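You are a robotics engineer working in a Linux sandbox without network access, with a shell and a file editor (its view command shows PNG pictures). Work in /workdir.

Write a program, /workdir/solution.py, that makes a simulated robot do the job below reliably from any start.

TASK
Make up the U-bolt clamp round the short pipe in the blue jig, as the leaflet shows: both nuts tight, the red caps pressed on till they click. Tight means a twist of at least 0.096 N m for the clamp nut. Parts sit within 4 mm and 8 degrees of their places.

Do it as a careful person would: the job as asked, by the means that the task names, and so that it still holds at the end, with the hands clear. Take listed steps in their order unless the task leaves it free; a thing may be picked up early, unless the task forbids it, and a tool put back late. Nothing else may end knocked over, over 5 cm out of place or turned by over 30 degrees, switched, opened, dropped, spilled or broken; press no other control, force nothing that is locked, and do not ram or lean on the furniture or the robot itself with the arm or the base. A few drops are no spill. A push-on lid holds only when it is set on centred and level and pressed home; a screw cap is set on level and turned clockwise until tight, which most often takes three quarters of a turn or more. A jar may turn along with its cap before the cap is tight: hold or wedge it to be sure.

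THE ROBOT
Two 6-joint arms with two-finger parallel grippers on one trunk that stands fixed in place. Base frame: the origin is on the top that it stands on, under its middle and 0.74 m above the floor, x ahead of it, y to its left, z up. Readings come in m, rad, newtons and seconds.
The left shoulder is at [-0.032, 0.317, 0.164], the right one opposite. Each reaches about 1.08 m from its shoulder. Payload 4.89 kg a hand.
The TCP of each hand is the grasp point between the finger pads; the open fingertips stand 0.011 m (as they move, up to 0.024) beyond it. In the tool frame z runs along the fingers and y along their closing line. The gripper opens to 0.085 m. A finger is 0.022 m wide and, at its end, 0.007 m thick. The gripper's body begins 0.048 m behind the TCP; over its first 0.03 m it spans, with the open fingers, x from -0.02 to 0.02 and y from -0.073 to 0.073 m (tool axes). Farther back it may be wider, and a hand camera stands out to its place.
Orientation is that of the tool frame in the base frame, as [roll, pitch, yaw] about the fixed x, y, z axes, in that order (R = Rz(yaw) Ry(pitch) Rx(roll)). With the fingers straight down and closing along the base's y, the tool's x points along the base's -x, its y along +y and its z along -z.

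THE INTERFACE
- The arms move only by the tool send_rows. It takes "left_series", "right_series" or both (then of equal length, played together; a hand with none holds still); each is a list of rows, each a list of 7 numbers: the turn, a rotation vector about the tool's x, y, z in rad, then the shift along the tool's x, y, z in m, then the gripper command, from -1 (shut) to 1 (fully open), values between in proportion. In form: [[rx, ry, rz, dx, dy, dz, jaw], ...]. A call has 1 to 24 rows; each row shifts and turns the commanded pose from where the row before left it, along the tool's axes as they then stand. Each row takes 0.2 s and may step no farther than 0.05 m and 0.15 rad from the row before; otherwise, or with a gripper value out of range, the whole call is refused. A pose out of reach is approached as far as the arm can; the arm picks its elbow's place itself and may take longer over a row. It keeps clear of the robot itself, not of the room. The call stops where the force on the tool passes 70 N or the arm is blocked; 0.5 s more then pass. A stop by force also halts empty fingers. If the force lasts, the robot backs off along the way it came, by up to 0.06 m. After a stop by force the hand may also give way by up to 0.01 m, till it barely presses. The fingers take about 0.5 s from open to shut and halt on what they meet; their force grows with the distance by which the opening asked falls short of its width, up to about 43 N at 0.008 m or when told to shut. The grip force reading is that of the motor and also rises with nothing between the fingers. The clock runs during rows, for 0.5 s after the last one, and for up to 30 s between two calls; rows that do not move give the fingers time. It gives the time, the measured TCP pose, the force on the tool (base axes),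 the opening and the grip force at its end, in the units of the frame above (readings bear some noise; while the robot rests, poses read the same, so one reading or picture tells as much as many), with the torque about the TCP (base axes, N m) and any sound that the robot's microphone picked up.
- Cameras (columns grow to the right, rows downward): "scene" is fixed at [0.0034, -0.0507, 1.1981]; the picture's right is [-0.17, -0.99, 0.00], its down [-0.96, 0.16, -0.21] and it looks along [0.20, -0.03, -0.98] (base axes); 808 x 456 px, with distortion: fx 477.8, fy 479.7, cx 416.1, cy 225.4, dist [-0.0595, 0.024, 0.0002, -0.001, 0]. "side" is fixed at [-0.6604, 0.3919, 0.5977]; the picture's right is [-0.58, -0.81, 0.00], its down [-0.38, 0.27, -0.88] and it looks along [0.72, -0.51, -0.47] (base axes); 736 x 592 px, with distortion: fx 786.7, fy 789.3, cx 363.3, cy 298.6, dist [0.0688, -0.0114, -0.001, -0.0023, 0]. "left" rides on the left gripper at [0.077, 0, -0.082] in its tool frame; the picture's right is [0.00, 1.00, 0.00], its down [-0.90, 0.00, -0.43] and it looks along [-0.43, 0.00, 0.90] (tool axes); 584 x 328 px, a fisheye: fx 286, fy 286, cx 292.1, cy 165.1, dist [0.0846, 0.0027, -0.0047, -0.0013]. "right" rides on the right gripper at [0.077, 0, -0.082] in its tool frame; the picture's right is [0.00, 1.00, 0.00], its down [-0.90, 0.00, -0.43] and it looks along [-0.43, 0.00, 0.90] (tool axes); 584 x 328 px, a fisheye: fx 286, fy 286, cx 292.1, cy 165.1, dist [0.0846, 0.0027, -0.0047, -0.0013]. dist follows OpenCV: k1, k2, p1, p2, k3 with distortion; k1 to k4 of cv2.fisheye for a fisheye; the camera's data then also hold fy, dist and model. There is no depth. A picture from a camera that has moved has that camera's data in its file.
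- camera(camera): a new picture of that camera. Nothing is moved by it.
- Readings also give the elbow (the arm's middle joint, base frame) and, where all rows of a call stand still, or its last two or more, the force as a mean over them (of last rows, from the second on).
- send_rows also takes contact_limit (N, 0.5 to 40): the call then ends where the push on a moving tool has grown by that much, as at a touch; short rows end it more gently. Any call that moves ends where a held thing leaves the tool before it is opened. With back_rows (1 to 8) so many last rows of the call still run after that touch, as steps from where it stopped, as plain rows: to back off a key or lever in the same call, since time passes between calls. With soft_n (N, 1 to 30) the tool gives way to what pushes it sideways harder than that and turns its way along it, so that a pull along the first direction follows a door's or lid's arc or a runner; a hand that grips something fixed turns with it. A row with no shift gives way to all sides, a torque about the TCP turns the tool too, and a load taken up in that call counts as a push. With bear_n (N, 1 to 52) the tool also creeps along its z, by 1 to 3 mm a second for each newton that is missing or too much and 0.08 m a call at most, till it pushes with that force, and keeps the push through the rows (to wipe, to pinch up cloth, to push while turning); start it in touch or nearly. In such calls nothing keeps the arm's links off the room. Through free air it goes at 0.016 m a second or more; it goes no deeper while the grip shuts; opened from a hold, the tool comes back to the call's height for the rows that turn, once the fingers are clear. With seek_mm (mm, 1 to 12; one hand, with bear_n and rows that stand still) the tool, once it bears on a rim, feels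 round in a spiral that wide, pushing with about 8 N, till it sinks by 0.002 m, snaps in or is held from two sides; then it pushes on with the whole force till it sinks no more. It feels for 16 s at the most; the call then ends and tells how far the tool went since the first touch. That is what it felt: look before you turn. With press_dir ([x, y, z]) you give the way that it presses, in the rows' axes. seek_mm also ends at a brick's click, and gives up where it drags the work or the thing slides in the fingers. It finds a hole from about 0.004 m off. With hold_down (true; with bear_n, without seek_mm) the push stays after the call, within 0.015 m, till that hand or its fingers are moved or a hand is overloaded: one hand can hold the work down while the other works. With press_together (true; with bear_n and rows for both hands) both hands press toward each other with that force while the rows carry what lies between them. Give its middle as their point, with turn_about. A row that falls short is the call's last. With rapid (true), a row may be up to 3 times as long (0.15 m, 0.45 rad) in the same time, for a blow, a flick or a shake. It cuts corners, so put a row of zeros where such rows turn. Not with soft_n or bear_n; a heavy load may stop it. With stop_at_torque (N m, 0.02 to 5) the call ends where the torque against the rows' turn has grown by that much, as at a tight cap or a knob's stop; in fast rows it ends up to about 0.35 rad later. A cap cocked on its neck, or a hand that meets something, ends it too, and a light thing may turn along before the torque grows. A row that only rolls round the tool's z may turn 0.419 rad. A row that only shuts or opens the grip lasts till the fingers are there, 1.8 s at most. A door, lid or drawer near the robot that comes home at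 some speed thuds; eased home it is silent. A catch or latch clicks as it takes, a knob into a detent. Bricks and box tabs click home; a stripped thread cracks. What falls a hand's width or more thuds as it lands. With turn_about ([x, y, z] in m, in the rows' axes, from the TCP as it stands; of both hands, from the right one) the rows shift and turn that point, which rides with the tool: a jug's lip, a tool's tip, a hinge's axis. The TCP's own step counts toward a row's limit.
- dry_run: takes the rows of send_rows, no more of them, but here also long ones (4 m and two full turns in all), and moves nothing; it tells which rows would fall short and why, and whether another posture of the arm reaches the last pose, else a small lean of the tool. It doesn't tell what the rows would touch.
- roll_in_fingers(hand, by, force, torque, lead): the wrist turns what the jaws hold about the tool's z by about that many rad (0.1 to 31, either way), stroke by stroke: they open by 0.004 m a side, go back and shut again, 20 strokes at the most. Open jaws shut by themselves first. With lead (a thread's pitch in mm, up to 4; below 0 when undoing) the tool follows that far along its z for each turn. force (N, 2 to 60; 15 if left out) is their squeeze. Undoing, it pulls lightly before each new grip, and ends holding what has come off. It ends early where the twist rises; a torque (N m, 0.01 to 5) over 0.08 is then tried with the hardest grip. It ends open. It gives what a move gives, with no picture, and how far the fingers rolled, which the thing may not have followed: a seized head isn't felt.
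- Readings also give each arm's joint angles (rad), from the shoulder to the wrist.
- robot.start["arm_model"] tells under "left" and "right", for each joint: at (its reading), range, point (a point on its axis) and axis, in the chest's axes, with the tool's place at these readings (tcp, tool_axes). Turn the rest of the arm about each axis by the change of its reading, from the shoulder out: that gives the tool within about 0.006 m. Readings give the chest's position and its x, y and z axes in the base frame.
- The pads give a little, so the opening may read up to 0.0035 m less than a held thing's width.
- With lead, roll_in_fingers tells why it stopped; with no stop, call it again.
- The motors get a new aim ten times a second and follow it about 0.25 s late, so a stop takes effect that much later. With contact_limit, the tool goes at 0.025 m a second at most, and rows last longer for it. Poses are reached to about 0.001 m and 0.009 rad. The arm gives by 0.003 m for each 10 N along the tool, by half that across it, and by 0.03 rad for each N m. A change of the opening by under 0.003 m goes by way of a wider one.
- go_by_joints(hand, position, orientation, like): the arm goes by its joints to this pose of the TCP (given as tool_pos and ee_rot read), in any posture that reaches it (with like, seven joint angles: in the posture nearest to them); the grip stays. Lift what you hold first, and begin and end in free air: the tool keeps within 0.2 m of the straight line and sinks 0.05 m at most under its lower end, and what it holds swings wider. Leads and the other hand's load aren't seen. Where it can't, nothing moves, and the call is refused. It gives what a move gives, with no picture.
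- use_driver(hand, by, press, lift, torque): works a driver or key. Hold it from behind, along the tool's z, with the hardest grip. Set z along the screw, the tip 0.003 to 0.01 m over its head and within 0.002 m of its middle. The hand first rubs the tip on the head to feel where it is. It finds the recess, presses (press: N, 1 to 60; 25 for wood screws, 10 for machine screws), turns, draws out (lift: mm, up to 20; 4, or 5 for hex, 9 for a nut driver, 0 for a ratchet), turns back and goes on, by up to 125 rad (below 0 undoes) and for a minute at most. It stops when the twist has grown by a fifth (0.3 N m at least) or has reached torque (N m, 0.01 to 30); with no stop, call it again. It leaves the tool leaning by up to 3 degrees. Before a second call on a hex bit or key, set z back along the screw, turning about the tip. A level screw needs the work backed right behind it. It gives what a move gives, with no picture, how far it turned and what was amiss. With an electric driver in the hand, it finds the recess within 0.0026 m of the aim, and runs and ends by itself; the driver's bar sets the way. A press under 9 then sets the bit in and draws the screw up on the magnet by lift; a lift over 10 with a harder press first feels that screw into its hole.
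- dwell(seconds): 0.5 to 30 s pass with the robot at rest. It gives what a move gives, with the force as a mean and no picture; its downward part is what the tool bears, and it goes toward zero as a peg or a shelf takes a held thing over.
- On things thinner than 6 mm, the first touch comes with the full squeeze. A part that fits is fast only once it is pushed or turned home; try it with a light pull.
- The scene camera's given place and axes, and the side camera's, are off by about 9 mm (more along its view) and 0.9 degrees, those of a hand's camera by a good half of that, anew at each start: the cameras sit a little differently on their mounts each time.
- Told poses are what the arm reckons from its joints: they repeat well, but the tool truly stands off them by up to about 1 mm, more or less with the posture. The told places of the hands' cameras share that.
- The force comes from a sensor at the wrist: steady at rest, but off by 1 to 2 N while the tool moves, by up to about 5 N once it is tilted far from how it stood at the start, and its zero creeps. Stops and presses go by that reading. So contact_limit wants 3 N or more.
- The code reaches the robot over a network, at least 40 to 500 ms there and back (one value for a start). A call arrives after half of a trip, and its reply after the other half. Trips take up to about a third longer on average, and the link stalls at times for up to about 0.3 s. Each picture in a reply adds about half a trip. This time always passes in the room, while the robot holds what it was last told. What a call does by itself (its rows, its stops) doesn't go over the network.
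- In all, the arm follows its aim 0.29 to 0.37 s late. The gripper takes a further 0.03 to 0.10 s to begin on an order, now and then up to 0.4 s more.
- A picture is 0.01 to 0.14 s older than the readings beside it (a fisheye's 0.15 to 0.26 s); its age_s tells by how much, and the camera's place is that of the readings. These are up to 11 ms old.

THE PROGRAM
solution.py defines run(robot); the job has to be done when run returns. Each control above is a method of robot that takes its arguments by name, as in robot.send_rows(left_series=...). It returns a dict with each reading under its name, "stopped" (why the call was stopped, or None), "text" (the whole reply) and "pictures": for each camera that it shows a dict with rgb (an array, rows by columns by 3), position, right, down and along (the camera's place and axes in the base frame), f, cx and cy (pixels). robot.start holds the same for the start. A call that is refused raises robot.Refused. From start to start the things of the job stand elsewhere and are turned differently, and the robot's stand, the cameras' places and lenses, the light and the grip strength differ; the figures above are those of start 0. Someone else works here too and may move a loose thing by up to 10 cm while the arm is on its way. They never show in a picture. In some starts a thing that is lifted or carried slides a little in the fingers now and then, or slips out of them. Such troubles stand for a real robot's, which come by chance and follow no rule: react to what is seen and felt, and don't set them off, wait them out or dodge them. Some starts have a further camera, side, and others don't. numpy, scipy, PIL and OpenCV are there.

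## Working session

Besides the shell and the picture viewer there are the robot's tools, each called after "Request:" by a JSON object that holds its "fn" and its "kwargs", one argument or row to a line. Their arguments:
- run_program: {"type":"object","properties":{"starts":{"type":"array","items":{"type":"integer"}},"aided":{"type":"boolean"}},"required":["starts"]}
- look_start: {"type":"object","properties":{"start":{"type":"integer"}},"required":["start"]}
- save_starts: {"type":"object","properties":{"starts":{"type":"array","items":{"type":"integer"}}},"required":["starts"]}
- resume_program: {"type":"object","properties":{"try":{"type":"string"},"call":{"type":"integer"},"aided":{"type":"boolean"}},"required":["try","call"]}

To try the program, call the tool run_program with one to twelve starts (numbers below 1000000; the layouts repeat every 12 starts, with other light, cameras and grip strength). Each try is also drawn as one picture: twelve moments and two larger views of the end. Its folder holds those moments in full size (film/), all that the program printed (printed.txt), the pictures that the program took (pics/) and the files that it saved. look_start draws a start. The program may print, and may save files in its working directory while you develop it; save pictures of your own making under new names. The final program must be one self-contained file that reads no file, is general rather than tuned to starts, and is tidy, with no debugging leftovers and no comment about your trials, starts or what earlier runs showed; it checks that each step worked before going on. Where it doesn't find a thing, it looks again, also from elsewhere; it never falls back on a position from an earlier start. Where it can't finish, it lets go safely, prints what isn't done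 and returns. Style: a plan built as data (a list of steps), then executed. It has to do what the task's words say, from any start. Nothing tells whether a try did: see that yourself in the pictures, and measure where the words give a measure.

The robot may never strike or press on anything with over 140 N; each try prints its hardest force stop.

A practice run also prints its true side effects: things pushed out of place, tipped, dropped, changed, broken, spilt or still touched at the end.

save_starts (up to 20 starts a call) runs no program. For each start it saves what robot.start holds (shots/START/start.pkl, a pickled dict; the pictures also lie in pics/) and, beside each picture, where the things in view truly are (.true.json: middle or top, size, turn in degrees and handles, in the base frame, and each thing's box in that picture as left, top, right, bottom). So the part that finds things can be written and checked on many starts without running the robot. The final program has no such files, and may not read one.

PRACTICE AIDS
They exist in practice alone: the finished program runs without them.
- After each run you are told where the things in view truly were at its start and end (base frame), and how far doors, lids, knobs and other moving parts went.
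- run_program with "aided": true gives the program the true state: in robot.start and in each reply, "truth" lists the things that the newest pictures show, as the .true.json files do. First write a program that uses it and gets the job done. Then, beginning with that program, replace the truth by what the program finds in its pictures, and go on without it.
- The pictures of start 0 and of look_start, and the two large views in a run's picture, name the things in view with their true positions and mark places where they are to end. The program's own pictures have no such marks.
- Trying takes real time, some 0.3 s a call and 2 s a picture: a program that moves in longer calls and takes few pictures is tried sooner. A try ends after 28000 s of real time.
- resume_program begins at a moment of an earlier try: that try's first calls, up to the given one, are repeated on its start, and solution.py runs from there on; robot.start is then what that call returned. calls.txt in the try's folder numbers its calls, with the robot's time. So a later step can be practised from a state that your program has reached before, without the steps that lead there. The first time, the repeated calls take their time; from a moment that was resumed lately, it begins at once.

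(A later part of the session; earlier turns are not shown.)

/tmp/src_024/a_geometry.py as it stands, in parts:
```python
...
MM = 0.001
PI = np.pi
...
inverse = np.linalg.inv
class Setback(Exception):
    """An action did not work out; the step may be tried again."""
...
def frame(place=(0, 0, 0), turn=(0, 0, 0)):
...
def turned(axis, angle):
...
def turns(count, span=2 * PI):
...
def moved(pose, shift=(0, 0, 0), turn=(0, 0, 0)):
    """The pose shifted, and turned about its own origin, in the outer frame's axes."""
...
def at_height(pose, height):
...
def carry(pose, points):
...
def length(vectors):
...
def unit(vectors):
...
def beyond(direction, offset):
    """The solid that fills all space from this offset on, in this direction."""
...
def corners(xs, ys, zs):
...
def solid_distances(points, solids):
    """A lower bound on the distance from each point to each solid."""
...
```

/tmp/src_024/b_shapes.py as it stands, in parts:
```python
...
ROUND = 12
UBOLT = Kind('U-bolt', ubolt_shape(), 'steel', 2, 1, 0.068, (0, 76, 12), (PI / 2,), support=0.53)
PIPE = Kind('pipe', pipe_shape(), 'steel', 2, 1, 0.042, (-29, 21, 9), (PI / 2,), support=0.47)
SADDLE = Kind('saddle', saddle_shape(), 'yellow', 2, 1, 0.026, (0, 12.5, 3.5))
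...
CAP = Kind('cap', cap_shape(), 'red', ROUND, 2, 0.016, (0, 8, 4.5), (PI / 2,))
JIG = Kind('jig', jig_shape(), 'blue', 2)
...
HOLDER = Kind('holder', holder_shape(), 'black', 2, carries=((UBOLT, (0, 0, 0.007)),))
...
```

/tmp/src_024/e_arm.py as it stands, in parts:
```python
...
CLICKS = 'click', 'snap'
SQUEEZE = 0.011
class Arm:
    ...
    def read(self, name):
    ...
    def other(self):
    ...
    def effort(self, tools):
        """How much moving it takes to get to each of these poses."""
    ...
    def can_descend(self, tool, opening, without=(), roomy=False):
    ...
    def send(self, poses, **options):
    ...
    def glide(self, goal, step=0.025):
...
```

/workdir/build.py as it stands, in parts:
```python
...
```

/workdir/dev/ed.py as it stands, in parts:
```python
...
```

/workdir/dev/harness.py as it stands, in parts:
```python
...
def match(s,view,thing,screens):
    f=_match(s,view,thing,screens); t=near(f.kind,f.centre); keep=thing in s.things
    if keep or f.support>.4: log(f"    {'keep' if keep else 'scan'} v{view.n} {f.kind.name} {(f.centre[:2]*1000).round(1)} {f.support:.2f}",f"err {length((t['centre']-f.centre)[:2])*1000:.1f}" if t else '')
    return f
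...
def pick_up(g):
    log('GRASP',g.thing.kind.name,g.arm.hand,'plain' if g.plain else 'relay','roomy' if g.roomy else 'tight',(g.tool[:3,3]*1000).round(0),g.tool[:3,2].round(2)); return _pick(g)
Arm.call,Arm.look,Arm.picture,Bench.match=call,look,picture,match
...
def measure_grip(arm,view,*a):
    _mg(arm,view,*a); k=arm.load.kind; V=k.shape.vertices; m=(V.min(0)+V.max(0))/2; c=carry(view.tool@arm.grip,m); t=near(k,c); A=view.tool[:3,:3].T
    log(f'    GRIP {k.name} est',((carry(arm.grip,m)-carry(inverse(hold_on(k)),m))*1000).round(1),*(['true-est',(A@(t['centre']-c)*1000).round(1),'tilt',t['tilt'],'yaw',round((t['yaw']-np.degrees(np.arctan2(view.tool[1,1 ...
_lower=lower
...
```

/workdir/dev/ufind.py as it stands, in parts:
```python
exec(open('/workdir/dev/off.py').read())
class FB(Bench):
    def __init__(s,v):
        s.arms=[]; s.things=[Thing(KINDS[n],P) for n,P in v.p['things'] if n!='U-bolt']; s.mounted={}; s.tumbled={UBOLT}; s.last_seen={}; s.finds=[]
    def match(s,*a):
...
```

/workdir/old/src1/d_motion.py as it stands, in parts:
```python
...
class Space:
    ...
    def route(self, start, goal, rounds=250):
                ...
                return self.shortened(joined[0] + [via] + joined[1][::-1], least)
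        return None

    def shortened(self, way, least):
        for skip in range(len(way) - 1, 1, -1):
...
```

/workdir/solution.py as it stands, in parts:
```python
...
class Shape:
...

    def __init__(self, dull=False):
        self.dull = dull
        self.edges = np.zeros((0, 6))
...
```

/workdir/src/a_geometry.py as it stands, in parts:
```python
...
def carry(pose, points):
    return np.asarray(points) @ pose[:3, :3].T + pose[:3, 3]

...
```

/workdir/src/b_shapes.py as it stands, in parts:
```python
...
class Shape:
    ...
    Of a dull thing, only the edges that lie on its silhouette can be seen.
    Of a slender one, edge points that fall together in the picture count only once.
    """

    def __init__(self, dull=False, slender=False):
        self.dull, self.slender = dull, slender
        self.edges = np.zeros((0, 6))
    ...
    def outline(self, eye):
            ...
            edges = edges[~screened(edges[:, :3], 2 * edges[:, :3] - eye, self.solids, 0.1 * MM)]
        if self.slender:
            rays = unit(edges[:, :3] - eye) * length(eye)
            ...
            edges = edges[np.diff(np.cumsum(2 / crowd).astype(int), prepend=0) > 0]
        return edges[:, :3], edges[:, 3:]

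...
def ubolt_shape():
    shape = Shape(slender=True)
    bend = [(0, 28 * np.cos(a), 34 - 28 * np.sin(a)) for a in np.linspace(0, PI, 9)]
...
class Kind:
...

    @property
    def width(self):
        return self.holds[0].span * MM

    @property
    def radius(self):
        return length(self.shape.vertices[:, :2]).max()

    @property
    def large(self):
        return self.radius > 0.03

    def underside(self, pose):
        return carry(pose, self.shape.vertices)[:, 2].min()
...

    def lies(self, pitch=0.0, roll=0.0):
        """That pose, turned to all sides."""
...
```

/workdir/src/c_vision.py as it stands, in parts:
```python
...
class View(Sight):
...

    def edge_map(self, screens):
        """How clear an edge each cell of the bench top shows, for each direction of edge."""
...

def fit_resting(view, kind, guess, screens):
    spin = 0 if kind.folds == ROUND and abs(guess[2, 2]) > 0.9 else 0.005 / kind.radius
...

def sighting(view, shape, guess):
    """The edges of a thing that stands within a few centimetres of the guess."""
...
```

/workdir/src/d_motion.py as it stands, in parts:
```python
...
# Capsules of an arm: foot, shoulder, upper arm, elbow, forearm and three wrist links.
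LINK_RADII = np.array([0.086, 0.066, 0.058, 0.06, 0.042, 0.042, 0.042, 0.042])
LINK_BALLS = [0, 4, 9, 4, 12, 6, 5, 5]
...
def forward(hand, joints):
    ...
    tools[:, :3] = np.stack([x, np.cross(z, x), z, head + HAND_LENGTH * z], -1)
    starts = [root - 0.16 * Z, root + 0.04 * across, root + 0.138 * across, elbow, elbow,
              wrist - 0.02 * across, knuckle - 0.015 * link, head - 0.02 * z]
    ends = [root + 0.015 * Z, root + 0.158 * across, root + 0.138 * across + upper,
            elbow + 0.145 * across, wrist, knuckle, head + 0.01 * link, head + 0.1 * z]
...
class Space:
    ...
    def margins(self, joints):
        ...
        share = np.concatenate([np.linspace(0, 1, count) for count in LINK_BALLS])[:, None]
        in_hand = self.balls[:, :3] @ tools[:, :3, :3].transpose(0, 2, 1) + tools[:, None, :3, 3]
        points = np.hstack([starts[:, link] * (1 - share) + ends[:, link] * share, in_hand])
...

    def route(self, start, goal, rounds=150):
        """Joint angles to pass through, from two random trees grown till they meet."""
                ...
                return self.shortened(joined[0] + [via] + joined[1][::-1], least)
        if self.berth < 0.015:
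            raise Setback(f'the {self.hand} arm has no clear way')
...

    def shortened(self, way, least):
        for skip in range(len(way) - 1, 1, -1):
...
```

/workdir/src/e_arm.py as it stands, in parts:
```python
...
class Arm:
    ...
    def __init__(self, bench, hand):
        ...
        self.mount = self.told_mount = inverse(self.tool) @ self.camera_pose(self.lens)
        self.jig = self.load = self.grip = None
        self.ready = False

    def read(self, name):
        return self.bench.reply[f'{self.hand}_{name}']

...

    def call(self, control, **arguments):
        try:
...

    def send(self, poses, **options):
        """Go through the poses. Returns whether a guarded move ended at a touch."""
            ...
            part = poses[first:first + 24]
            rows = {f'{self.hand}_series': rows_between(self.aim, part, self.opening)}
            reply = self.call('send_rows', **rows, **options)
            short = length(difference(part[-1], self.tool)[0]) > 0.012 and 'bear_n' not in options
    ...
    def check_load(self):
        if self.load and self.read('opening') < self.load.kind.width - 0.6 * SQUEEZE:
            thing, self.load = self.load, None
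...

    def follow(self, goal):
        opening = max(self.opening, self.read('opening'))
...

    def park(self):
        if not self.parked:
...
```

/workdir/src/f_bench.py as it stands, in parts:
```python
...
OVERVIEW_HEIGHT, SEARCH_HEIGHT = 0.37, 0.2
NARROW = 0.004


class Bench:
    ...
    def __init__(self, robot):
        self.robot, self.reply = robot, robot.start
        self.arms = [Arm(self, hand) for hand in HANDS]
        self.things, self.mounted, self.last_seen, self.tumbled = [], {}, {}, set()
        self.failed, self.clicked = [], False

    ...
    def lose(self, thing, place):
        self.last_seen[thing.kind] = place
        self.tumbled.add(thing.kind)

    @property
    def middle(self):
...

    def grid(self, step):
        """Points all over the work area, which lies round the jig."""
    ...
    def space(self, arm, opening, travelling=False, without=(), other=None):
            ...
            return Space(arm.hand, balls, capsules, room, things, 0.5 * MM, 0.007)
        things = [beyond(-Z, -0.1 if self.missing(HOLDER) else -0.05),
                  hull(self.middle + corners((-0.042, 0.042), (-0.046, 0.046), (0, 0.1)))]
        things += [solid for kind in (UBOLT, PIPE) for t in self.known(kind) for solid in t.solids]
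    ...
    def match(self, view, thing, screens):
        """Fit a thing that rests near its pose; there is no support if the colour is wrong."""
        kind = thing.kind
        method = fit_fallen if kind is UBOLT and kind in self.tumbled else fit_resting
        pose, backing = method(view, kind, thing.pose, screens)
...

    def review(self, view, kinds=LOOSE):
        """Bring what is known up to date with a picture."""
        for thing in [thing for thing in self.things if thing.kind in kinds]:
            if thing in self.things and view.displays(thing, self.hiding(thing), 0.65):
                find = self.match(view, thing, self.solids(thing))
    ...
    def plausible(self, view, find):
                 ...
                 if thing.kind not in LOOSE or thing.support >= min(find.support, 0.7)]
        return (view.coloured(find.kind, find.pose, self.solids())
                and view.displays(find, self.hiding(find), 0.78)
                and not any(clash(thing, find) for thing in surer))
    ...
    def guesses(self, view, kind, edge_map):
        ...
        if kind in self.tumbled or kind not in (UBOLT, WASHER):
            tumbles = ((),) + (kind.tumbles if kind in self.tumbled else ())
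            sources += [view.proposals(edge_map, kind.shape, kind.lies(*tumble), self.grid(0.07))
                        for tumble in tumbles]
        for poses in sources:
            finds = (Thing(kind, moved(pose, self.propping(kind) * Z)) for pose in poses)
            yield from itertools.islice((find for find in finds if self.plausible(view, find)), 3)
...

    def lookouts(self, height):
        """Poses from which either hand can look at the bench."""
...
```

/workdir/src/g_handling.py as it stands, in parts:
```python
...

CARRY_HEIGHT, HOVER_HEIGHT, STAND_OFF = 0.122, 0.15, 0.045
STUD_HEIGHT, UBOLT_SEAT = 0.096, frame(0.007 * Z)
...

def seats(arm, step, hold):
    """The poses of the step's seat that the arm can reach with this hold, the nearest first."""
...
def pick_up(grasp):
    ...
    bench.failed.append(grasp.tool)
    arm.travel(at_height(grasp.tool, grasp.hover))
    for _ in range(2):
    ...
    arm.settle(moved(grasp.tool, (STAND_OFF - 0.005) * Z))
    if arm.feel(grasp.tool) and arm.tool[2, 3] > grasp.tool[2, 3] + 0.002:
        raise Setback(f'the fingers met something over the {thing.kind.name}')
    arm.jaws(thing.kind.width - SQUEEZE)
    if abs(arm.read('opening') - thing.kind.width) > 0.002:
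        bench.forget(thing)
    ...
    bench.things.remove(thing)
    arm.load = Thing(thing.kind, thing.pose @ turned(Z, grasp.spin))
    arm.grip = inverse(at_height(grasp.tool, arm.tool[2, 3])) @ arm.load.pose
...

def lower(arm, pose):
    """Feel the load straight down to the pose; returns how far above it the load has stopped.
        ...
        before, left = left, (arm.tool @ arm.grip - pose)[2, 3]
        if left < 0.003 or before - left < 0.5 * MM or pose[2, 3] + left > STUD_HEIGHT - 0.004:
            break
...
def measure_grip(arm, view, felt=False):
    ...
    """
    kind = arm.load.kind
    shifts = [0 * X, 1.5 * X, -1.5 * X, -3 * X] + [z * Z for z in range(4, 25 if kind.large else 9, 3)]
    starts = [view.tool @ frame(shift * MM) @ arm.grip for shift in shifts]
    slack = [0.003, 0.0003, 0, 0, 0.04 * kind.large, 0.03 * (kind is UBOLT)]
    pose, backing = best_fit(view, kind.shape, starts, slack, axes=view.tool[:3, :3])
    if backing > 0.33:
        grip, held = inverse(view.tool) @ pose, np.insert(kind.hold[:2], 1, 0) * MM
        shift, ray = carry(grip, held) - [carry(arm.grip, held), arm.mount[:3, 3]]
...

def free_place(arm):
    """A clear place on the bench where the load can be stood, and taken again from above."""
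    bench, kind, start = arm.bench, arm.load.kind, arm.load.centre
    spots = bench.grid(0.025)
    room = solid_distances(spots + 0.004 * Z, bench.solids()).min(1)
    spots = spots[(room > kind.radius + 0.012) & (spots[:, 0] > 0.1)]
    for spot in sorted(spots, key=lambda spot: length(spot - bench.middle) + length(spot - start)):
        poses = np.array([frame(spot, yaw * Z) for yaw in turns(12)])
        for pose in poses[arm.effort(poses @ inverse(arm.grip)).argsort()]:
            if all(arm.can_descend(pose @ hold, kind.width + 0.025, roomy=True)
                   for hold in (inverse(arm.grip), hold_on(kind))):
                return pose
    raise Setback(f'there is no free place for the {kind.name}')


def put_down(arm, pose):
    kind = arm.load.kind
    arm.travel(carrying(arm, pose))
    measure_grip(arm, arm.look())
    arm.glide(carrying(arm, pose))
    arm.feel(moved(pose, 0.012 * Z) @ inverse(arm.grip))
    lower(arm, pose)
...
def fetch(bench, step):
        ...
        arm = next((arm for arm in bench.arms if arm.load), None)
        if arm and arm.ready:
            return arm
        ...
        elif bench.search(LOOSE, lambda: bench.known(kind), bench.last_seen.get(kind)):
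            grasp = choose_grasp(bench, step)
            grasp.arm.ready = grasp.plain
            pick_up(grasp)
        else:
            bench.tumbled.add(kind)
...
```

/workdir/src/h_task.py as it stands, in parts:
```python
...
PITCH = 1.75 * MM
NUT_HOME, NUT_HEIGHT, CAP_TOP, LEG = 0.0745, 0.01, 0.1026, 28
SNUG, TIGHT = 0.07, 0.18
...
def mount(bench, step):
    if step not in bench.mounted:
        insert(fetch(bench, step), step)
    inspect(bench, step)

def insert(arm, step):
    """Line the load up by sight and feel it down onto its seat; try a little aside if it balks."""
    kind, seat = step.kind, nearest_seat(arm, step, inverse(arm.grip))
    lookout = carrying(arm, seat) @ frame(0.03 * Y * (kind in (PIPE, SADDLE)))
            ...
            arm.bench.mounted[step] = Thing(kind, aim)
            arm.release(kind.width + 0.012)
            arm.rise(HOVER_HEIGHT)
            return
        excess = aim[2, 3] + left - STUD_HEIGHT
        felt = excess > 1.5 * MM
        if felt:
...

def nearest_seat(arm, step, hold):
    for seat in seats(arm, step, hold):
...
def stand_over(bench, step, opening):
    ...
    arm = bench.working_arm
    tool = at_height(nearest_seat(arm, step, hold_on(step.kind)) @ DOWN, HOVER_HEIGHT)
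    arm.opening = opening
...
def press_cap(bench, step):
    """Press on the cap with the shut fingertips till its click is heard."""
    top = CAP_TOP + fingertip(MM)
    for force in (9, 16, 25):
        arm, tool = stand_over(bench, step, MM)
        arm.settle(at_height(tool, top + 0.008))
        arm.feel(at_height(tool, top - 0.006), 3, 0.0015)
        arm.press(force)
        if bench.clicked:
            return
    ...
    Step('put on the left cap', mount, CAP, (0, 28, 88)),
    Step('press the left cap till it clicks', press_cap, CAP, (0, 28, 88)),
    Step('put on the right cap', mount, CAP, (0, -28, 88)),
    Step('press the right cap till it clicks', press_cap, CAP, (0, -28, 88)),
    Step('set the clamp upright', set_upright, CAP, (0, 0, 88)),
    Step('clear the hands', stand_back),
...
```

View /tmp/m.png

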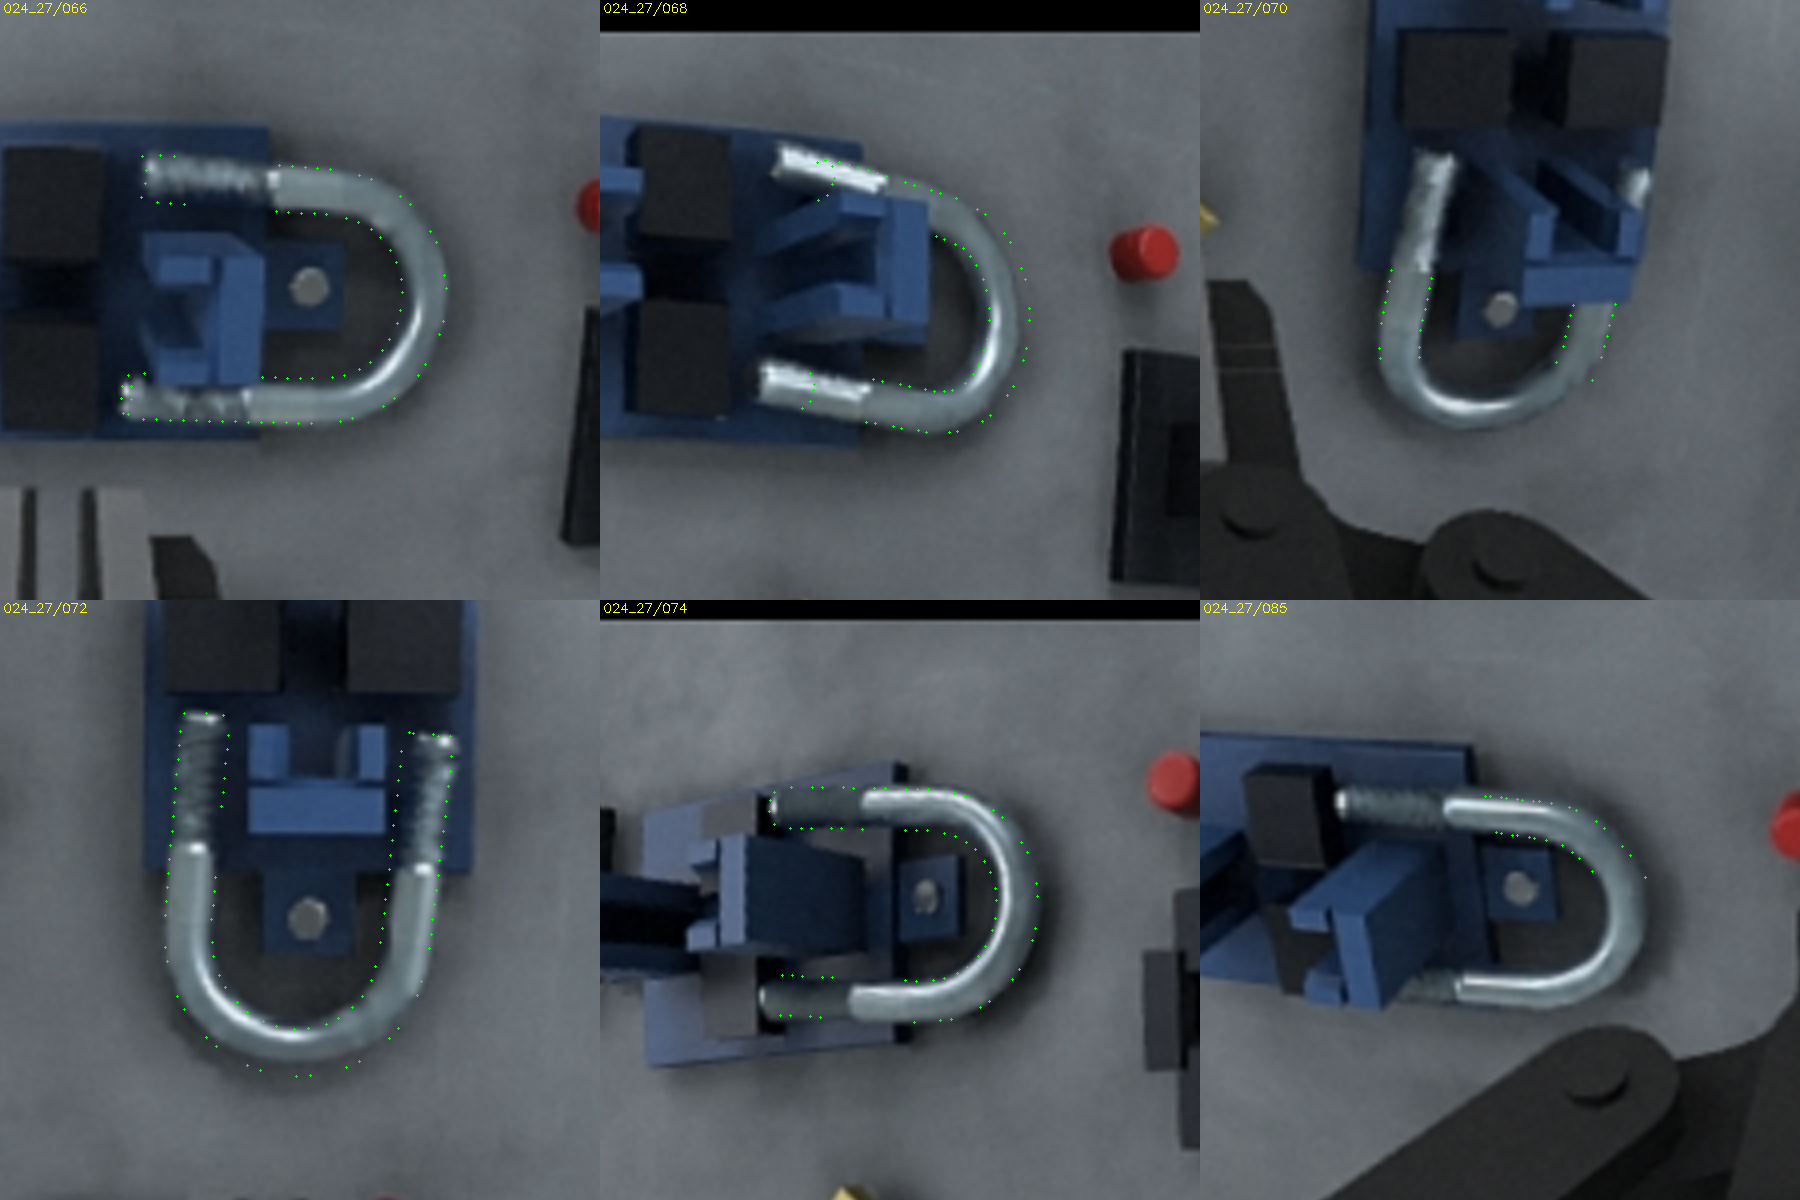

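```bash
cd /workdir; cat > /tmp/e.py <<'E'
exec(open('/workdir/dev/ed.py').read())
sub(S,'''    Of a slender one, edge points that fall together in the picture count only once.
''','')
sub(S,'''dull=False, slender=False):
        self.dull, self.slender = dull, slender''','''dull=False):
        self.dull = dull''')
between(S,"        if self.slender:","        return edges[:, :3]","")
sub(S,"Shape(slender=True)","Shape()")
between(V,'def fit_resting','def sighting(','''def fit_resting(view, thing, screens, leaning):
    kind, guess = thing.kind, thing.pose
    spin = 0 if kind.folds == ROUND and thing.upright else 0.005 / kind.radius
    twists = [spin * Z, *circle(0 * Z, 0.1, count=4 * leaning)]
    starts = around(guess, 0.003) + [moved(guess, turn=twist) for twist in twists]
    slack = [0.004, 0.004, 0.002 * leaning, 0.15 * leaning, 0.15 * leaning, spin]
    pose, backing = best_fit(view, kind.shape, starts, slack, screens)
    return Thing(kind, pose, backing * view.coloured(kind, pose, screens))


def fit_fallen(views, thing, solids):
    """Find how a bent bar lies, flat or propped on other things, by ever finer random trials.

    It takes two views to tell that, so its support is that of the second best.
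    """
    kind, pose = thing.kind, thing.pose
    spine, to_middle = kind.shape.bars[:, :3], frame(kind.shape.vertices.mean(0))
    sights = [(view, view.shows(carry(pose, spine) + 0.008 * Z, solids)) for view in views]
    sights = [(view, seen) for view, seen in sights
              if seen.mean() > 0.6 and unit(view.eye - thing.centre)[2] > 0.7][-5:]
    if len(sights) < 2:
        return Thing(kind, pose, 0.0)
    for spread in 0.87 ** np.arange(16):
        trials = RANDOM.normal(0, spread, (120, 2, 3)) * [[0.005], [0.13]]
        poses = np.array([moved(pose @ to_middle, *trial) for trial in trials]) @ inverse(to_middle)
        gaps = solid_distances(carry(poses, spine), [*solids, beyond(-Z, 0)]).min(-1)
        scores = np.mean([view.gleam(kind.shape, poses, seen) for view, seen in sights], 0)
        scores -= 60 * (0.005 - gaps).clip(0).mean(-1)
        pose = moved(pose @ to_middle, *trials[scores.argsort()[-8:]].mean(0)) @ inverse(to_middle)
    backing = sorted(view.gleam(kind.shape, pose[None], seen)[0] for view, seen in sights)[-2]
    if abs(pose[2, 0]) > 0.993 and kind.underside(pose) < 0.004:
        pose = moved(pose, turn=np.cross(pose[:3, 0], Z) * np.sign(pose[2, 0]))
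        pose = moved(pose, -kind.underside(pose) * Z)
    return Thing(kind, pose, backing)


''')
sub(V,'''    def edge_map(self''','''    def gleam(self, shape, poses, seen=slice(None)):
        """For each pose, how clearly the shape's bars show as light streaks with darker sides."""
        bars = shape.bars[seen]
        points = carry(poses, bars[:, :3])
        across = unit(np.cross(carry(poses, bars[:, :3] + bars[:, 3:6]) - points, self.eye - points))
        light = np.array([sampled(self.rgb, self.project(points + aside * MM * across))[..., :2]
                          for aside in (-7, 7, -2.5, 0, 2.5)]).mean(-1) + 8
        contrast = np.log(light[2:].mean(0) / light[:2].max(0)).clip(-0.05)
        return (contrast / (np.abs(contrast) + 0.15)).mean(-1)

    def edge_map(self''')
sub(G,"    return np.asarray(points) @ pose[:3, :3].T + pose[:3, 3]","""    if pose.ndim > 2:
        return points @ pose[:, :3, :3].transpose(0, 2, 1) + pose[:, None, :3, 3]
    return np.asarray(points) @ pose[:3, :3].T + pose[:3, 3]""")
sub(M,"self.balls[:, :3] @ tools[:, :3, :3].transpose(0, 2, 1) + tools[:, None, :3, 3]","carry(tools, self.balls[:, :3])")
sub(S,'''    @property
    def loads(self)''','''    @property
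    def upright(self):
        return self.pose[2, 2] > 0.9

    @property
    def fallen(self):
        return self.kind is UBOLT and not self.upright

    @property
    def loads(self)''')
between(B,'        kind = thing.kind\n        method','    def review','''        if thing.fallen:
            return fit_fallen(self.views, thing, screens)
        return fit_resting(view, thing, screens, thing.kind is UBOLT and UBOLT in self.tumbled)

''')
sub(B,'''with a picture."""
''','''with a picture."""
        self.views = self.views[-9:] + [view]
''')
sub(B,"self.failed, self.clicked = [], False","self.views, self.failed, self.clicked = [], [], False")
sub(B,"        self.tumbled.add(thing.kind)\n","        self.tumbled.add(thing.kind)\n        self.views = []\n")
sub(B,"        return (view.coloured(find.kind, find.pose, self.solids())\n                and view","        return find.fallen or (view.coloured(find.kind, find.pose, self.solids())\n                and view")
between(B,"            finds = (Thing(kind, moved(pose, self.prop","    def lookouts",'''            finds = [Thing(kind, pose) for pose in poses]
            if finds and finds[0].fallen:
                finds.sort(key=lambda find: -view.gleam(kind.shape, find.pose[None])[0])
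            yield from itertools.islice((find for find in finds if self.plausible(view, find)), 3)

''')
f='/workdir/dev/ufind.py'
sub(f,"s.finds=[]","s.finds=[]; s.views=list(VIEWS.get(v.f.split('/')[-2],[])); VIEWS.setdefault(v.f.split('/')[-2],[]).append(v)")
sub(f,"class FB","VIEWS={}\nclass FB")
E
python /tmp/e.py; export OMP_NUM_THREADS=1; python dev/ufind.py runs/024_start27/v0{66,68,70,72,74,76,85}* runs/024_start31/v0{62,64,66,75,77,79}*
```

```text
024_27/066 16s tilt 80 steep 0.96 - 0.47 e207 t20 | 0.45 e168 t3 | 0.45 e169 t7 | 0.00x e143 t6 | 0.00 e7 t90
024_27/068 22s tilt 80 steep 0.85 GOT 0.76 e2 t78 | 0.72 e4 t81 | 0.72 e3 t80 | 0.72 e3 t79 | 0.72 e2 t79
024_27/070 17s tilt 80 steep 0.87 GOT 0.74 e4 t80 | 0.72 e3 t79 | 0.59 e10 t92 | 0.58 e20 t108 | 0.47 e20 t109
024_27/072 21s tilt 80 steep 1.00 GOT 0.78 e2 t77 | 0.76 e5 t81 | 0.75 e3 t78 | 0.75 e5 t80 | 0.75 e3 t80
024_27/074 22s tilt 80 steep 0.77 GOT 0.78 e2 t79 | 0.75 e2 t79 | 0.74 e3 t80 | 0.74 e4 t74 | 0.62 e25 t106
024_27/076 15s tilt 80 steep 0.79 - 0.71x e361 t7 | 0.70x e345 t1 | 0.52 e221 t119 | 0.52 e203 t1 | 0.41 e235 t122
024_27/085 20s tilt 80 steep 0.82 GOT 0.78 e1 t79 | 0.77 e2 t79 | 0.77 e1 t82 | 0.75 e3 t79 | 0.74 e3 t77
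024_31/062 14s tilt 8 steep 0.99 GOT 0.74 e2 t8 | 0.74 e1 t8 | 0.56 e4 t4 | 0.34 e169 t4 | 0.00 e210 t90
024_31/064 21s tilt 8 steep 0.83 - 0.32x e344 t6 | 0.30 e218 t3 | 0.30 e126 t7 | 0.08 e196 t113 | 0.07 e130 t85
024_31/066 15s tilt 8 steep 0.77 GOT 0.70 e2 t8 | 0.49 e31 t4 | 0.42x e83 t3 | 0.30x e136 t9 | 0.00 e120 t90
024_31/075 16s tilt 8 steep 0.98 GOT 0.67 e2 t10 | 0.63 e3 t7 | 0.27 e82 t5 | 0.25 e78 t6 | 0.23 e38 t109
024_31/077 20s tilt 8 steep 0.96 GOT 0.66 e1 t8 | 0.46 e7 t7 | 0.38x e186 t7 | 0.21 e51 t92 | 0.21 e49 t92
024_31/079 20s tilt 8 steep 0.99 GOT 0.79 e1 t9 | 0.69 e2 t7 | 0.48x e16 t10 | 0.30 e137 t9 | 0.21 e58 t38
```

```bash
cd /workdir; cat > /tmp/e.py <<'E'
exec(open('/workdir/dev/ed.py').read())
sub(M,"[0.086, 0.066,","[0.088, 0.066,")
sub(M,"root + 0.04 * across, root + 0.138","root, root + 0.138")
sub(M,"ends = [root + 0.015 * Z,","ends = [root - 0.07 * Z,")
sub(S,'''    def lies(self''','''    @functools.cached_property
    def at_rest(self):
        """The pose in which it is put down on the bench; a U-bolt cannot stand there."""
        return self.resting(-PI / 2 * (self is UBOLT))

    def lies(self''')
# ---- arm
sub(A,'''        self.jig = self.load = self.grip = None
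        self.ready = False
''','''        self.jig = self.load = self.grasp = self.grip = None
''')
between(A,"    def call(","    def send(",'''    def may_descend(self, hover, tool, opening):
        """Ask the robot, which keeps a berth of its own, whether it would go down from there."""
        self.other.park()
        self.jaws(opening)
        way = self.way_to(backward(self.hand, hover)[0])
        rows = self.rows(way[::len(way) // 20 + 1] + [hover, tool @ frame(0.003 * Z)])
        return 'fall short' not in self.call('dry_run', **rows)['text']

    def call(self, control, **arguments):
        try:
            reply = getattr(self.bench.robot, control)(**arguments)
        except self.bench.robot.Refused as refusal:
            self.aim = self.tool
            raise Setback(f'the robot refused a move: {refusal}') from refusal
        self.bench.readings.update(reply)
        self.bench.clicks += any(word in str(reply.get('heard')) for word in CLICKS)
        return reply

    def rows(self, poses):
        return {f'{self.hand}_series': rows_between(self.aim, poses, self.opening)}

''')
sub(A,'''            rows = {f'{self.hand}_series': rows_between(self.aim, part, self.opening)}
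            reply = self.call('send_rows', **rows, **options)''','''            reply = self.call('send_rows', **self.rows(part), **options)''')
sub(A,"self.bench.reply[f'","self.bench.readings[f'")
sub(A,"< self.load.kind.width - 0.6 * SQUEEZE:","< self.grasp.width - 0.6 * SQUEEZE:")
between(A,"    def follow(","    def park(",'''    def way_to(self, goal):
        opening = max(self.opening, self.read('opening'))
        space = self.bench.space(self, opening, travelling=True, other=self.other.joints)
        return poses_along(self.hand, space.route(self.joints, goal))

    def follow(self, goal):
        self.send(self.way_to(goal))
        self.aim = self.tool

''')
# ---- bench
sub(B,"self.robot, self.reply = robot, robot.start","self.robot, self.readings = robot, dict(robot.start)")
sub(B,"self.views, self.failed, self.clicked = [], [], False","self.views, self.failed, self.clicks, self.clicked = [], [], 0, set()")
sub(B,'''    def grid(self''','''    @property
    def top(self):
        """The height of the work in the jig."""
        return STUD_HEIGHT if self.mounted else JIG_HEIGHT

    def grid(self''')
sub(B,"NARROW = 0.004\n","JIG_HEIGHT, STUD_HEIGHT = 0.058, 0.096\nNARROW = 0.004\n")
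sub(B,"(-0.046, 0.046), (0, 0.1)))]","(-0.046, 0.046), (0, self.top + 0.004)))]")
sub(B,"-0.1 if self.missing(HOLDER) else -0.05","-0.1 if self.missing(UBOLT) else -0.05")
sub(B,'''            tumbles = ((),) + (kind.tumbles if kind in self.tumbled else ())
''','''            tumbles = ((),) * (kind is not UBOLT) + kind.tumbles * (kind in self.tumbled)
''')
# ---- handling
between(H,"CARRY_HEIGHT, HOVER","def seats(",'''HEADROOM, HOVER_HEIGHT, STAND_OFF = 0.026, 0.15, 0.045
UBOLT_SEAT = frame(0.007 * Z)


@dataclass
class Grasp:
    """A way to take a thing; local is the tool's pose in the frame of the thing, spun about z."""
    thing: Thing
    hold: Hold
    spin: float
    local: np.ndarray
    final: bool
    arm: Arm = None
    roomy: bool = True

    @property
    def tool(self):
        return self.thing.pose @ turned(Z, self.spin) @ self.local

    @property
    def width(self):
        return self.hold.span * MM

    @property
    def opening(self):
        return self.width + (0.017 if self.roomy else 0.008)

    @property
    def hover(self):
        return at_height(self.tool, max(HOVER_HEIGHT, self.tool[2, 3] + STAND_OFF + 0.03))

    def possible(self):
        arm, near = self.arm, moved(self.tool, STAND_OFF * Z)
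        if not arm.can_descend(self.tool, self.opening, [self.thing], self.roomy):
            return False
        sight = Sight(arm, near, arm.screens(near, self.opening, backward(arm.hand, near)[0]))
        return sight.displays(self.thing, arm.bench.hiding(self.thing), 0.7)


def grasps(thing):
    """Ways to take a thing, each with its cost: tilted, off centre or shallow ones cost more."""
    kind = thing.kind
    for hold, spin, tilt, aside in itertools.product(
            kind.holds, turns(kind.folds), np.arange(-4, 5) * PI / 16, np.arange(-2, 3) * 0.004):
        local, makeshift = hold.tool(tilt, aside), hold is not kind.holds[0]
        final = not makeshift and (kind is UBOLT or not (tilt or aside))
        tools = np.array([thing.pose @ turned(Z, spin)] + [kind.at_rest] * (not final)) @ local
        if tools[0, 2, 2] < -0.65 and abs(tools[0, 2, 1]) < 0.6:
            half = hold.span * MM / 2
            tips = carry(tools, corners((-0.011, 0.011), (-half, half), [fingertip(2 * half)]))
            short = max(0, *(tips[..., 2].min(1) - 0.5 * MM) / tools[:, 2, 2])
            if short < (hold.depth + 0.5) * MM:
                cost = (70 * (not final) + 40 * makeshift + 20 * tilt ** 2 + 40 * tools[0, 2, 2]
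                        + 800 * abs(aside) + 4000 * short)
                yield cost, Grasp(thing, hold, spin, local @ frame(-short * Z), final)


def choose_grasp(bench, step):
    """The cheapest possible grasp of a part for this step, unlike any that has failed."""
    options = []
    for thing in bench.known(step.kind):
        for (cost, grasp), arm in itertools.product(grasps(thing), bench.arms):
            tool = grasp.tool
            cost += arm.effort(tool)[0] + 25 * max(length(tool[:3, 3] - arm_root(arm.hand)) - 0.5, 0)
            for shift, turn in (difference(tool, failed) for failed in bench.failed):
                cost += 60 * np.exp(-length(shift) / 0.012 - length(turn * (5, 5, 0.5)))
            if np.isfinite(cost):
                options += [(cost + 12 * (not roomy), replace(grasp, arm=arm, roomy=roomy))
                            for roomy in (True, False)]
    for _, grasp in sorted(options, key=lambda option: option[0]):
        if (grasp.possible() and (not grasp.final or seats(grasp.arm, step, grasp.local))
                and (grasp.roomy or grasp.arm.may_descend(grasp.hover, grasp.tool, grasp.opening))):
            return grasp
    for thing in bench.known(step.kind):
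        bench.forget(thing)
    raise Setback(f'neither hand can get at the {step.kind.name}')


''')
sub(H,"arm.travel(at_height(grasp.tool, grasp.hover))","arm.travel(grasp.hover)")
sub(H,'''    arm.jaws(thing.kind.width - SQUEEZE)
    if abs(arm.read('opening') - thing.kind.width) > 0.002:''','''    arm.jaws(grasp.width - SQUEEZE)
    if not -0.003 < arm.read('opening') - grasp.width < 0.002:''')
sub(H,'''    if arm.feel(grasp.tool) and''','''    bench.views = []
    if arm.feel(grasp.tool) and''')
sub(H,"    arm.load = Thing(thing.kind,","    arm.grasp, arm.load = grasp, Thing(thing.kind,")
sub(B,"        self.tumbled.add(thing.kind)\n        self.views = []\n","        self.tumbled.add(thing.kind)\n")
between(H,"def underside(","def lower(",'''def carrying(arm, pose, headroom=HEADROOM):
    """The tool's pose that holds the load over this pose, so much higher than the work."""
    lift = arm.bench.top + headroom - arm.load.kind.underside(pose)
    return moved(pose, lift * Z) @ inverse(arm.grip)


''')
sub(H,"pose[2, 3] + left > STUD_HEIGHT - 0.004:","pose[2, 3] + left > arm.bench.top - 0.004:")
sub(H,"np.insert(kind.hold[:2], 1, 0) * MM","np.array(arm.grasp.hold.point) * MM")
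between(H,"def free_place(","def put_down(",'''def free_place(arm):
    """A clear place on the bench where the load can be put down, and taken again properly."""
    bench, kind, start = arm.bench, arm.load.kind, arm.load.centre
    rest, spots = Thing(kind, kind.at_rest), bench.grid(0.025)
    room = solid_distances(spots + 0.004 * Z, bench.solids()).min(1)
    needed = length(carry(rest.pose, kind.shape.vertices)[:, :2]).max() + 0.012
    spots = spots[(room > needed) & (spots[:, 0] > 0.1)]
    again = [grasp.tool for _, grasp in sorted(grasps(rest), key=lambda option: option[0])[:2]]
    opening = min(kind.width + 0.025, FULLY_OPEN)
    for spot in sorted(spots, key=lambda spot: length(spot - bench.middle) + length(spot - start)):
        places = np.array([frame(spot, yaw * Z) for yaw in turns(12)])
        tools = places @ rest.pose @ inverse(arm.grip)
        for row in arm.effort(tools).argsort():
            if (arm.can_descend(tools[row], opening, roomy=True)
                    and any(arm.can_descend(tool, opening, roomy=True) for tool in places[row] @ again)):
                return places[row] @ rest.pose
    raise Setback(f'there is no free place for the {kind.name}')


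''')
sub(H,"    arm.release(kind.width + 0.012)\n    arm.rise(HOVER_HEIGHT)\n\n\ndef fetch","    arm.release(arm.grasp.width + 0.012)\n    arm.rise(HOVER_HEIGHT)\n\n\ndef fetch")
sub(H,"arm and arm.ready","arm and arm.grasp.final")
sub(H,'''            grasp = choose_grasp(bench, step)
            grasp.arm.ready = grasp.plain
            pick_up(grasp)
''','''            pick_up(choose_grasp(bench, step))
''')
E
python /tmp/e.py; cat > /tmp/a.py <<'E'
exec(open('/workdir/dev/probes.py').read().split("if __name__")[0])
D,C=parsed('runs/026_start30/probes.pkl')
for hand in HANDS:
  out=collections.defaultdict(list)
  for e in D:
    if e['hand']!=hand: continue
    q=backward(hand,e['pose'])[0]
    if np.isnan(q).any(): continue
    o='left' if hand=='right' else 'right'; K=np.vstack([MAST,arm_capsules(o,PARKED[o])])
    m=Space(hand,hand_balls(e['op']),K,[beyond(X,9)],[beyond(X,9)],0,0).margins(q)[0]; out[e['why'],int(m.argmin()),e['phi']].append(m.min()*1000)
  for k,v in sorted(out.items()): print(hand,k,len(v),np.percentile(v,[0,10,50,90,100]).round())
E
python /tmp/a.py
```

```text
right ("the robot's body", 14, 54) 6 [-8. -6. -1. 18. 21.]
right ("the robot's body", 15, 54) 49 [-13.  -4.   9.  18.  36.]
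right ("the robot's body", 16, 54) 52 [11. 18. 18. 20. 21.]
left ('the other arm', 1, 54) 1 [23. 23. 23. 23. 23.]
left ('the other arm', 1, 100) 2 [ 8.  8. 10. 11. 11.]
left ('the other arm', 1, 137) 23 [-23. -21.  -0.  10.  14.]
left ('the other arm', 4, 100) 1 [17. 17. 17. 17. 17.]
left ('the other arm', 4, 137) 3 [18. 18. 20. 32. 35.]
left ('the other arm', 6, 54) 108 [-29. -17.  -1.  13.  24.]
left ('the other arm', 6, 100) 44 [-26. -12.   7.  15.  28.]
left ('the other arm', 6, 137) 123 [-24. -11.   8.  18.  33.]
left ('the other arm', 7, 54) 72 [-8. -3.  5. 12. 25.]
left ('the other arm', 7, 100) 29 [-2.  0. 12. 17. 28.]
left ('the other arm', 7, 137) 64 [ 0.  4. 15. 20. 22.]
left ("the robot's body", 1, 100) 1 [13. 13. 13. 13. 13.]
left ("the robot's body", 1, 137) 1 [-10. -10. -10. -10. -10.]
left ("the robot's body", 6, 54) 180 [-13.   2.   7.  11.  19.]
left ("the robot's body", 6, 100) 70 [-4. -0.  7. 11. 13.]
left ("the robot's body", 6, 137) 124 [-14.  -6.   1.   8.  14.]
```

```bash
cd /workdir; grep -l "joint 6 at its end" runs/*/log.txt; cat > /tmp/e.py <<'E'
exec(open('/workdir/dev/ed.py').read())
sub(M,"[0.088, 0.066,","[0.082, 0.066,")
sub(M,"goal, rounds=150):","goal, rounds):")
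between(M,"        if self.berth < 0.015:","    def shortened","        return None\n\n")
between(A,"    def may_descend(","    def call(",'''    def may_descend(self, hover, tool, opening):
        """Whether the robot itself would let the hand go down from the one pose to the other."""
        self.other.park()
        self.jaws(opening)
        way = next(self.ways_to(backward(self.hand, hover)[0]), None)
        return way and self.may_follow(way + [tool @ frame(0.003 * Z)])

    def may_follow(self, poses):
        rows = self.rows(poses[:-2:len(poses) // 22 + 1] + poses[-2:])
        return 'fall short' not in self.call('dry_run', **rows)['text']

''')
between(A,"    def way_to(","    def park(",'''    def ways_to(self, goal):
        """Ways to these joint angles: with the usual berth, then a wide one, then a narrow one."""
        opening = max(self.opening, self.read('opening'))
        space = self.bench.space(self, opening, travelling=True, other=self.other.joints)
        for berth, rounds in ((space.berth, 150), (0.055, 150), (0.012, 600)):
            route = replace(space, berth=berth).route(self.joints, goal, rounds)
            if route:
                yield poses_along(self.hand, route)

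    def follow(self, goal):
        way = None
        for way in self.ways_to(goal):
            if len(way) < 6 or self.may_follow(way):
                break
        if not way:
            raise Setback(f'the {self.hand} arm has no clear way')
        self.send(way)
        self.aim = self.tool

''')
sub(H,"(grasp.roomy or grasp.arm.may_descend(grasp.hover, grasp.tool, grasp.opening))):","grasp.arm.may_descend(grasp.hover, grasp.tool, grasp.opening)):")
# ---- grip measurement: the U-bolt may swing in the fingers
sub(H,'''    slack = [0.003, 0.0003, 0, 0, 0.04 * kind.large, 0.03 * (kind is UBOLT)]
''','''    if arm.load.fallen:
        starts += [view.tool @ moved(arm.grip @ frame(held), turn=swing * Y) @ frame(-held)
                   for swing in np.arange(-0.8, 0.81, 0.08)]
    slack = [0.003, 0.0003, 0, 0, 0.04 * kind.large, 0.03 * (kind is UBOLT)]
''')
sub(H,"grip, held = inverse(view.tool) @ pose, np.array(arm.grasp.hold.point) * MM","grip = inverse(view.tool) @ pose")
sub(H,'''    kind = arm.load.kind
    shifts''','''    kind, held = arm.load.kind, np.array(arm.grasp.hold.point) * MM
    shifts''')
sub(H,"    measure_grip(arm, arm.look())\n    arm.glide(carrying(arm, pose))\n","    if arm.load.upright:\n        measure_grip(arm, arm.look())\n")
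# ---- task
sub(T,"NUT_HOME, NUT_HEIGHT, CAP_TOP, LEG = 0.0745, 0.01, 0.1026, 28","NUT_HOME, NUT_HEIGHT, CAP_TOP = 0.0745, 0.01, 0.1026")
between(T,"    kind, seat = step.kind, nearest_seat","def nearest_seat",'''    bench, kind, felt = arm.bench, step.kind, False
    for poke in POKES:
        seat = nearest_seat(arm, step, inverse(arm.grip))
        arm.travel(carrying(arm, seat) @ frame(0.03 * Y * (kind in (PIPE, SADDLE))))
        view = arm.look()
        measure_grip(arm, view, felt)
        aim = moved(line_up(arm, view, seat), poke)
        arm.glide(carrying(arm, aim))
        arm.settle(carrying(arm, aim, 0.008))
        left = lower(arm, aim)
        if left < 0.0045:
            bench.mounted[step] = Thing(kind, aim)
            arm.release(kind.width + 0.012)
            arm.rise(HOVER_HEIGHT)
            return
        excess = aim[2, 3] + left - bench.top
        felt = excess > 1.5 * MM
        if felt:
            arm.grip = moved(arm.grip, -excess * arm.tool[2, :3])
        arm.rise(carrying(arm, aim)[2, 3])
    raise Setback(f'the {kind.name} does not go down onto its seat')


def line_up(arm, view, seat):
    """Where to aim the load. The pipe is held by one end and rocks toward the other as it lands."""
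    aim = seat if arm.load.kind is UBOLT else measure_studs(arm, view) @ seat
    if arm.load.kind is PIPE:
        return aim @ frame(((inverse(aim) @ seat)[0, 3] - 1.5 * MM) * X)
    return aim


''')
sub(T,'''        insert(fetch(bench, step), step)
''','''        arm = fetch(bench, step)
        bench.working_on = step.place
        insert(arm, step)
''')
sub(T,"hold_on(step.kind)","step.kind.holds[0].tool()")
sub(T,"    top = CAP_TOP + fingertip(MM)\n","    top, bench.working_on = CAP_TOP + fingertip(MM), step.place\n")
sub(T,"if bench.clicked:","if step.place in bench.clicked:")
sub(T,"top + 0.008))","top + 0.01))")
sub(A,"        self.bench.clicks += any(word in str(reply.get('heard')) for word in CLICKS)\n","        if any(word in str(reply.get('heard')) for word in CLICKS):\n            self.bench.clicked.add(self.bench.working_on)\n")
sub(B,"self.views, self.failed, self.clicks, self.clicked = [], [], 0, set()","self.views, self.failed, self.clicked, self.working_on = [], [], set(), None")
sub(T,'''    Step('press the left cap till it clicks', press_cap, CAP, (0, 28, 88)),
    Step('put on the right cap', mount, CAP, (0, -28, 88)),
''','''    Step('put on the right cap', mount, CAP, (0, -28, 88)),
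    Step('press the left cap till it clicks', press_cap, CAP, (0, 28, 88)),
''')
f='/workdir/dev/harness.py'
sub(f,"'plain' if g.plain","g.thing.kind.holds.index(g.hold) if g.hold is g.thing.kind.holds[0] else g.hold.point,'plain' if g.final")
sub(f,"hold_on(k)","arm.grasp.local")
sub(f,"    extra={","    if control=='dry_run':\n        if 'fall short' in r['text']: log(f'#{Dev.n} DRY',stack(),r['text'][-150:])\n        return r\n    extra={")
sub(f,'''f"err {length((t['centre']-f.centre)[:2])*1000:.1f}" if t else '')''','''(f"err {length((t['centre']-f.centre)[:2])*1000:.1f}" if f.kind is not UBOLT else f"err {((t['centre']-carry(f.pose,.0445*Z))*1000).round()} tilt {np.degrees(np.arccos(f.pose[2,2])):.0f}/{t['tilt']}") if t else '')''')
E
python /tmp/e.py; cat > dev/case.py <<'E'
# practice: let the U-bolt fall on its way, recover it, stand it in the jig; again and again
def run(robot):
    b=Bench(robot); rng=np.random.default_rng(int(os.getcwd().split('/')[-1].replace('_start','')))
    if not go_on(b,'find the jig','find the parts'): return
    step=PLAN[2]; home=b.known(UBOLT)[0].pose; J=b.known(JIG)[0].pose
    for k in range(3):
        a=fetch(b,step); share=rng.uniform(0,1.03); here=a.aim@a.grip
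        spot=home[:3,3]*(1-share)+J[:3,3]*share
        goal=carrying(a,moved(here,spot-here[:3,3],Z*rng.uniform(-.5,.5)))
        a.travel(moved(goal,-.02*unit((J-home)[:3,3])))
        a.load,t=None,a.load; a.opening=FULLY_OPEN; a.send([moved(a.aim,.015*i*unit((J-home)[:3,3])) for i in range(1,4)]); b.lose(t,a.tool[:3,3]); log('DROP',k,share,spot,f'#{Dev.n}')
        if not carry_out(b,step): print('FAILED',k); return
        b.things.append(b.mounted.pop(step)); b.tumbled.clear()
E
python build.py harness resume
```

```text
runs/015_start31/log.txt
1874 lines
```

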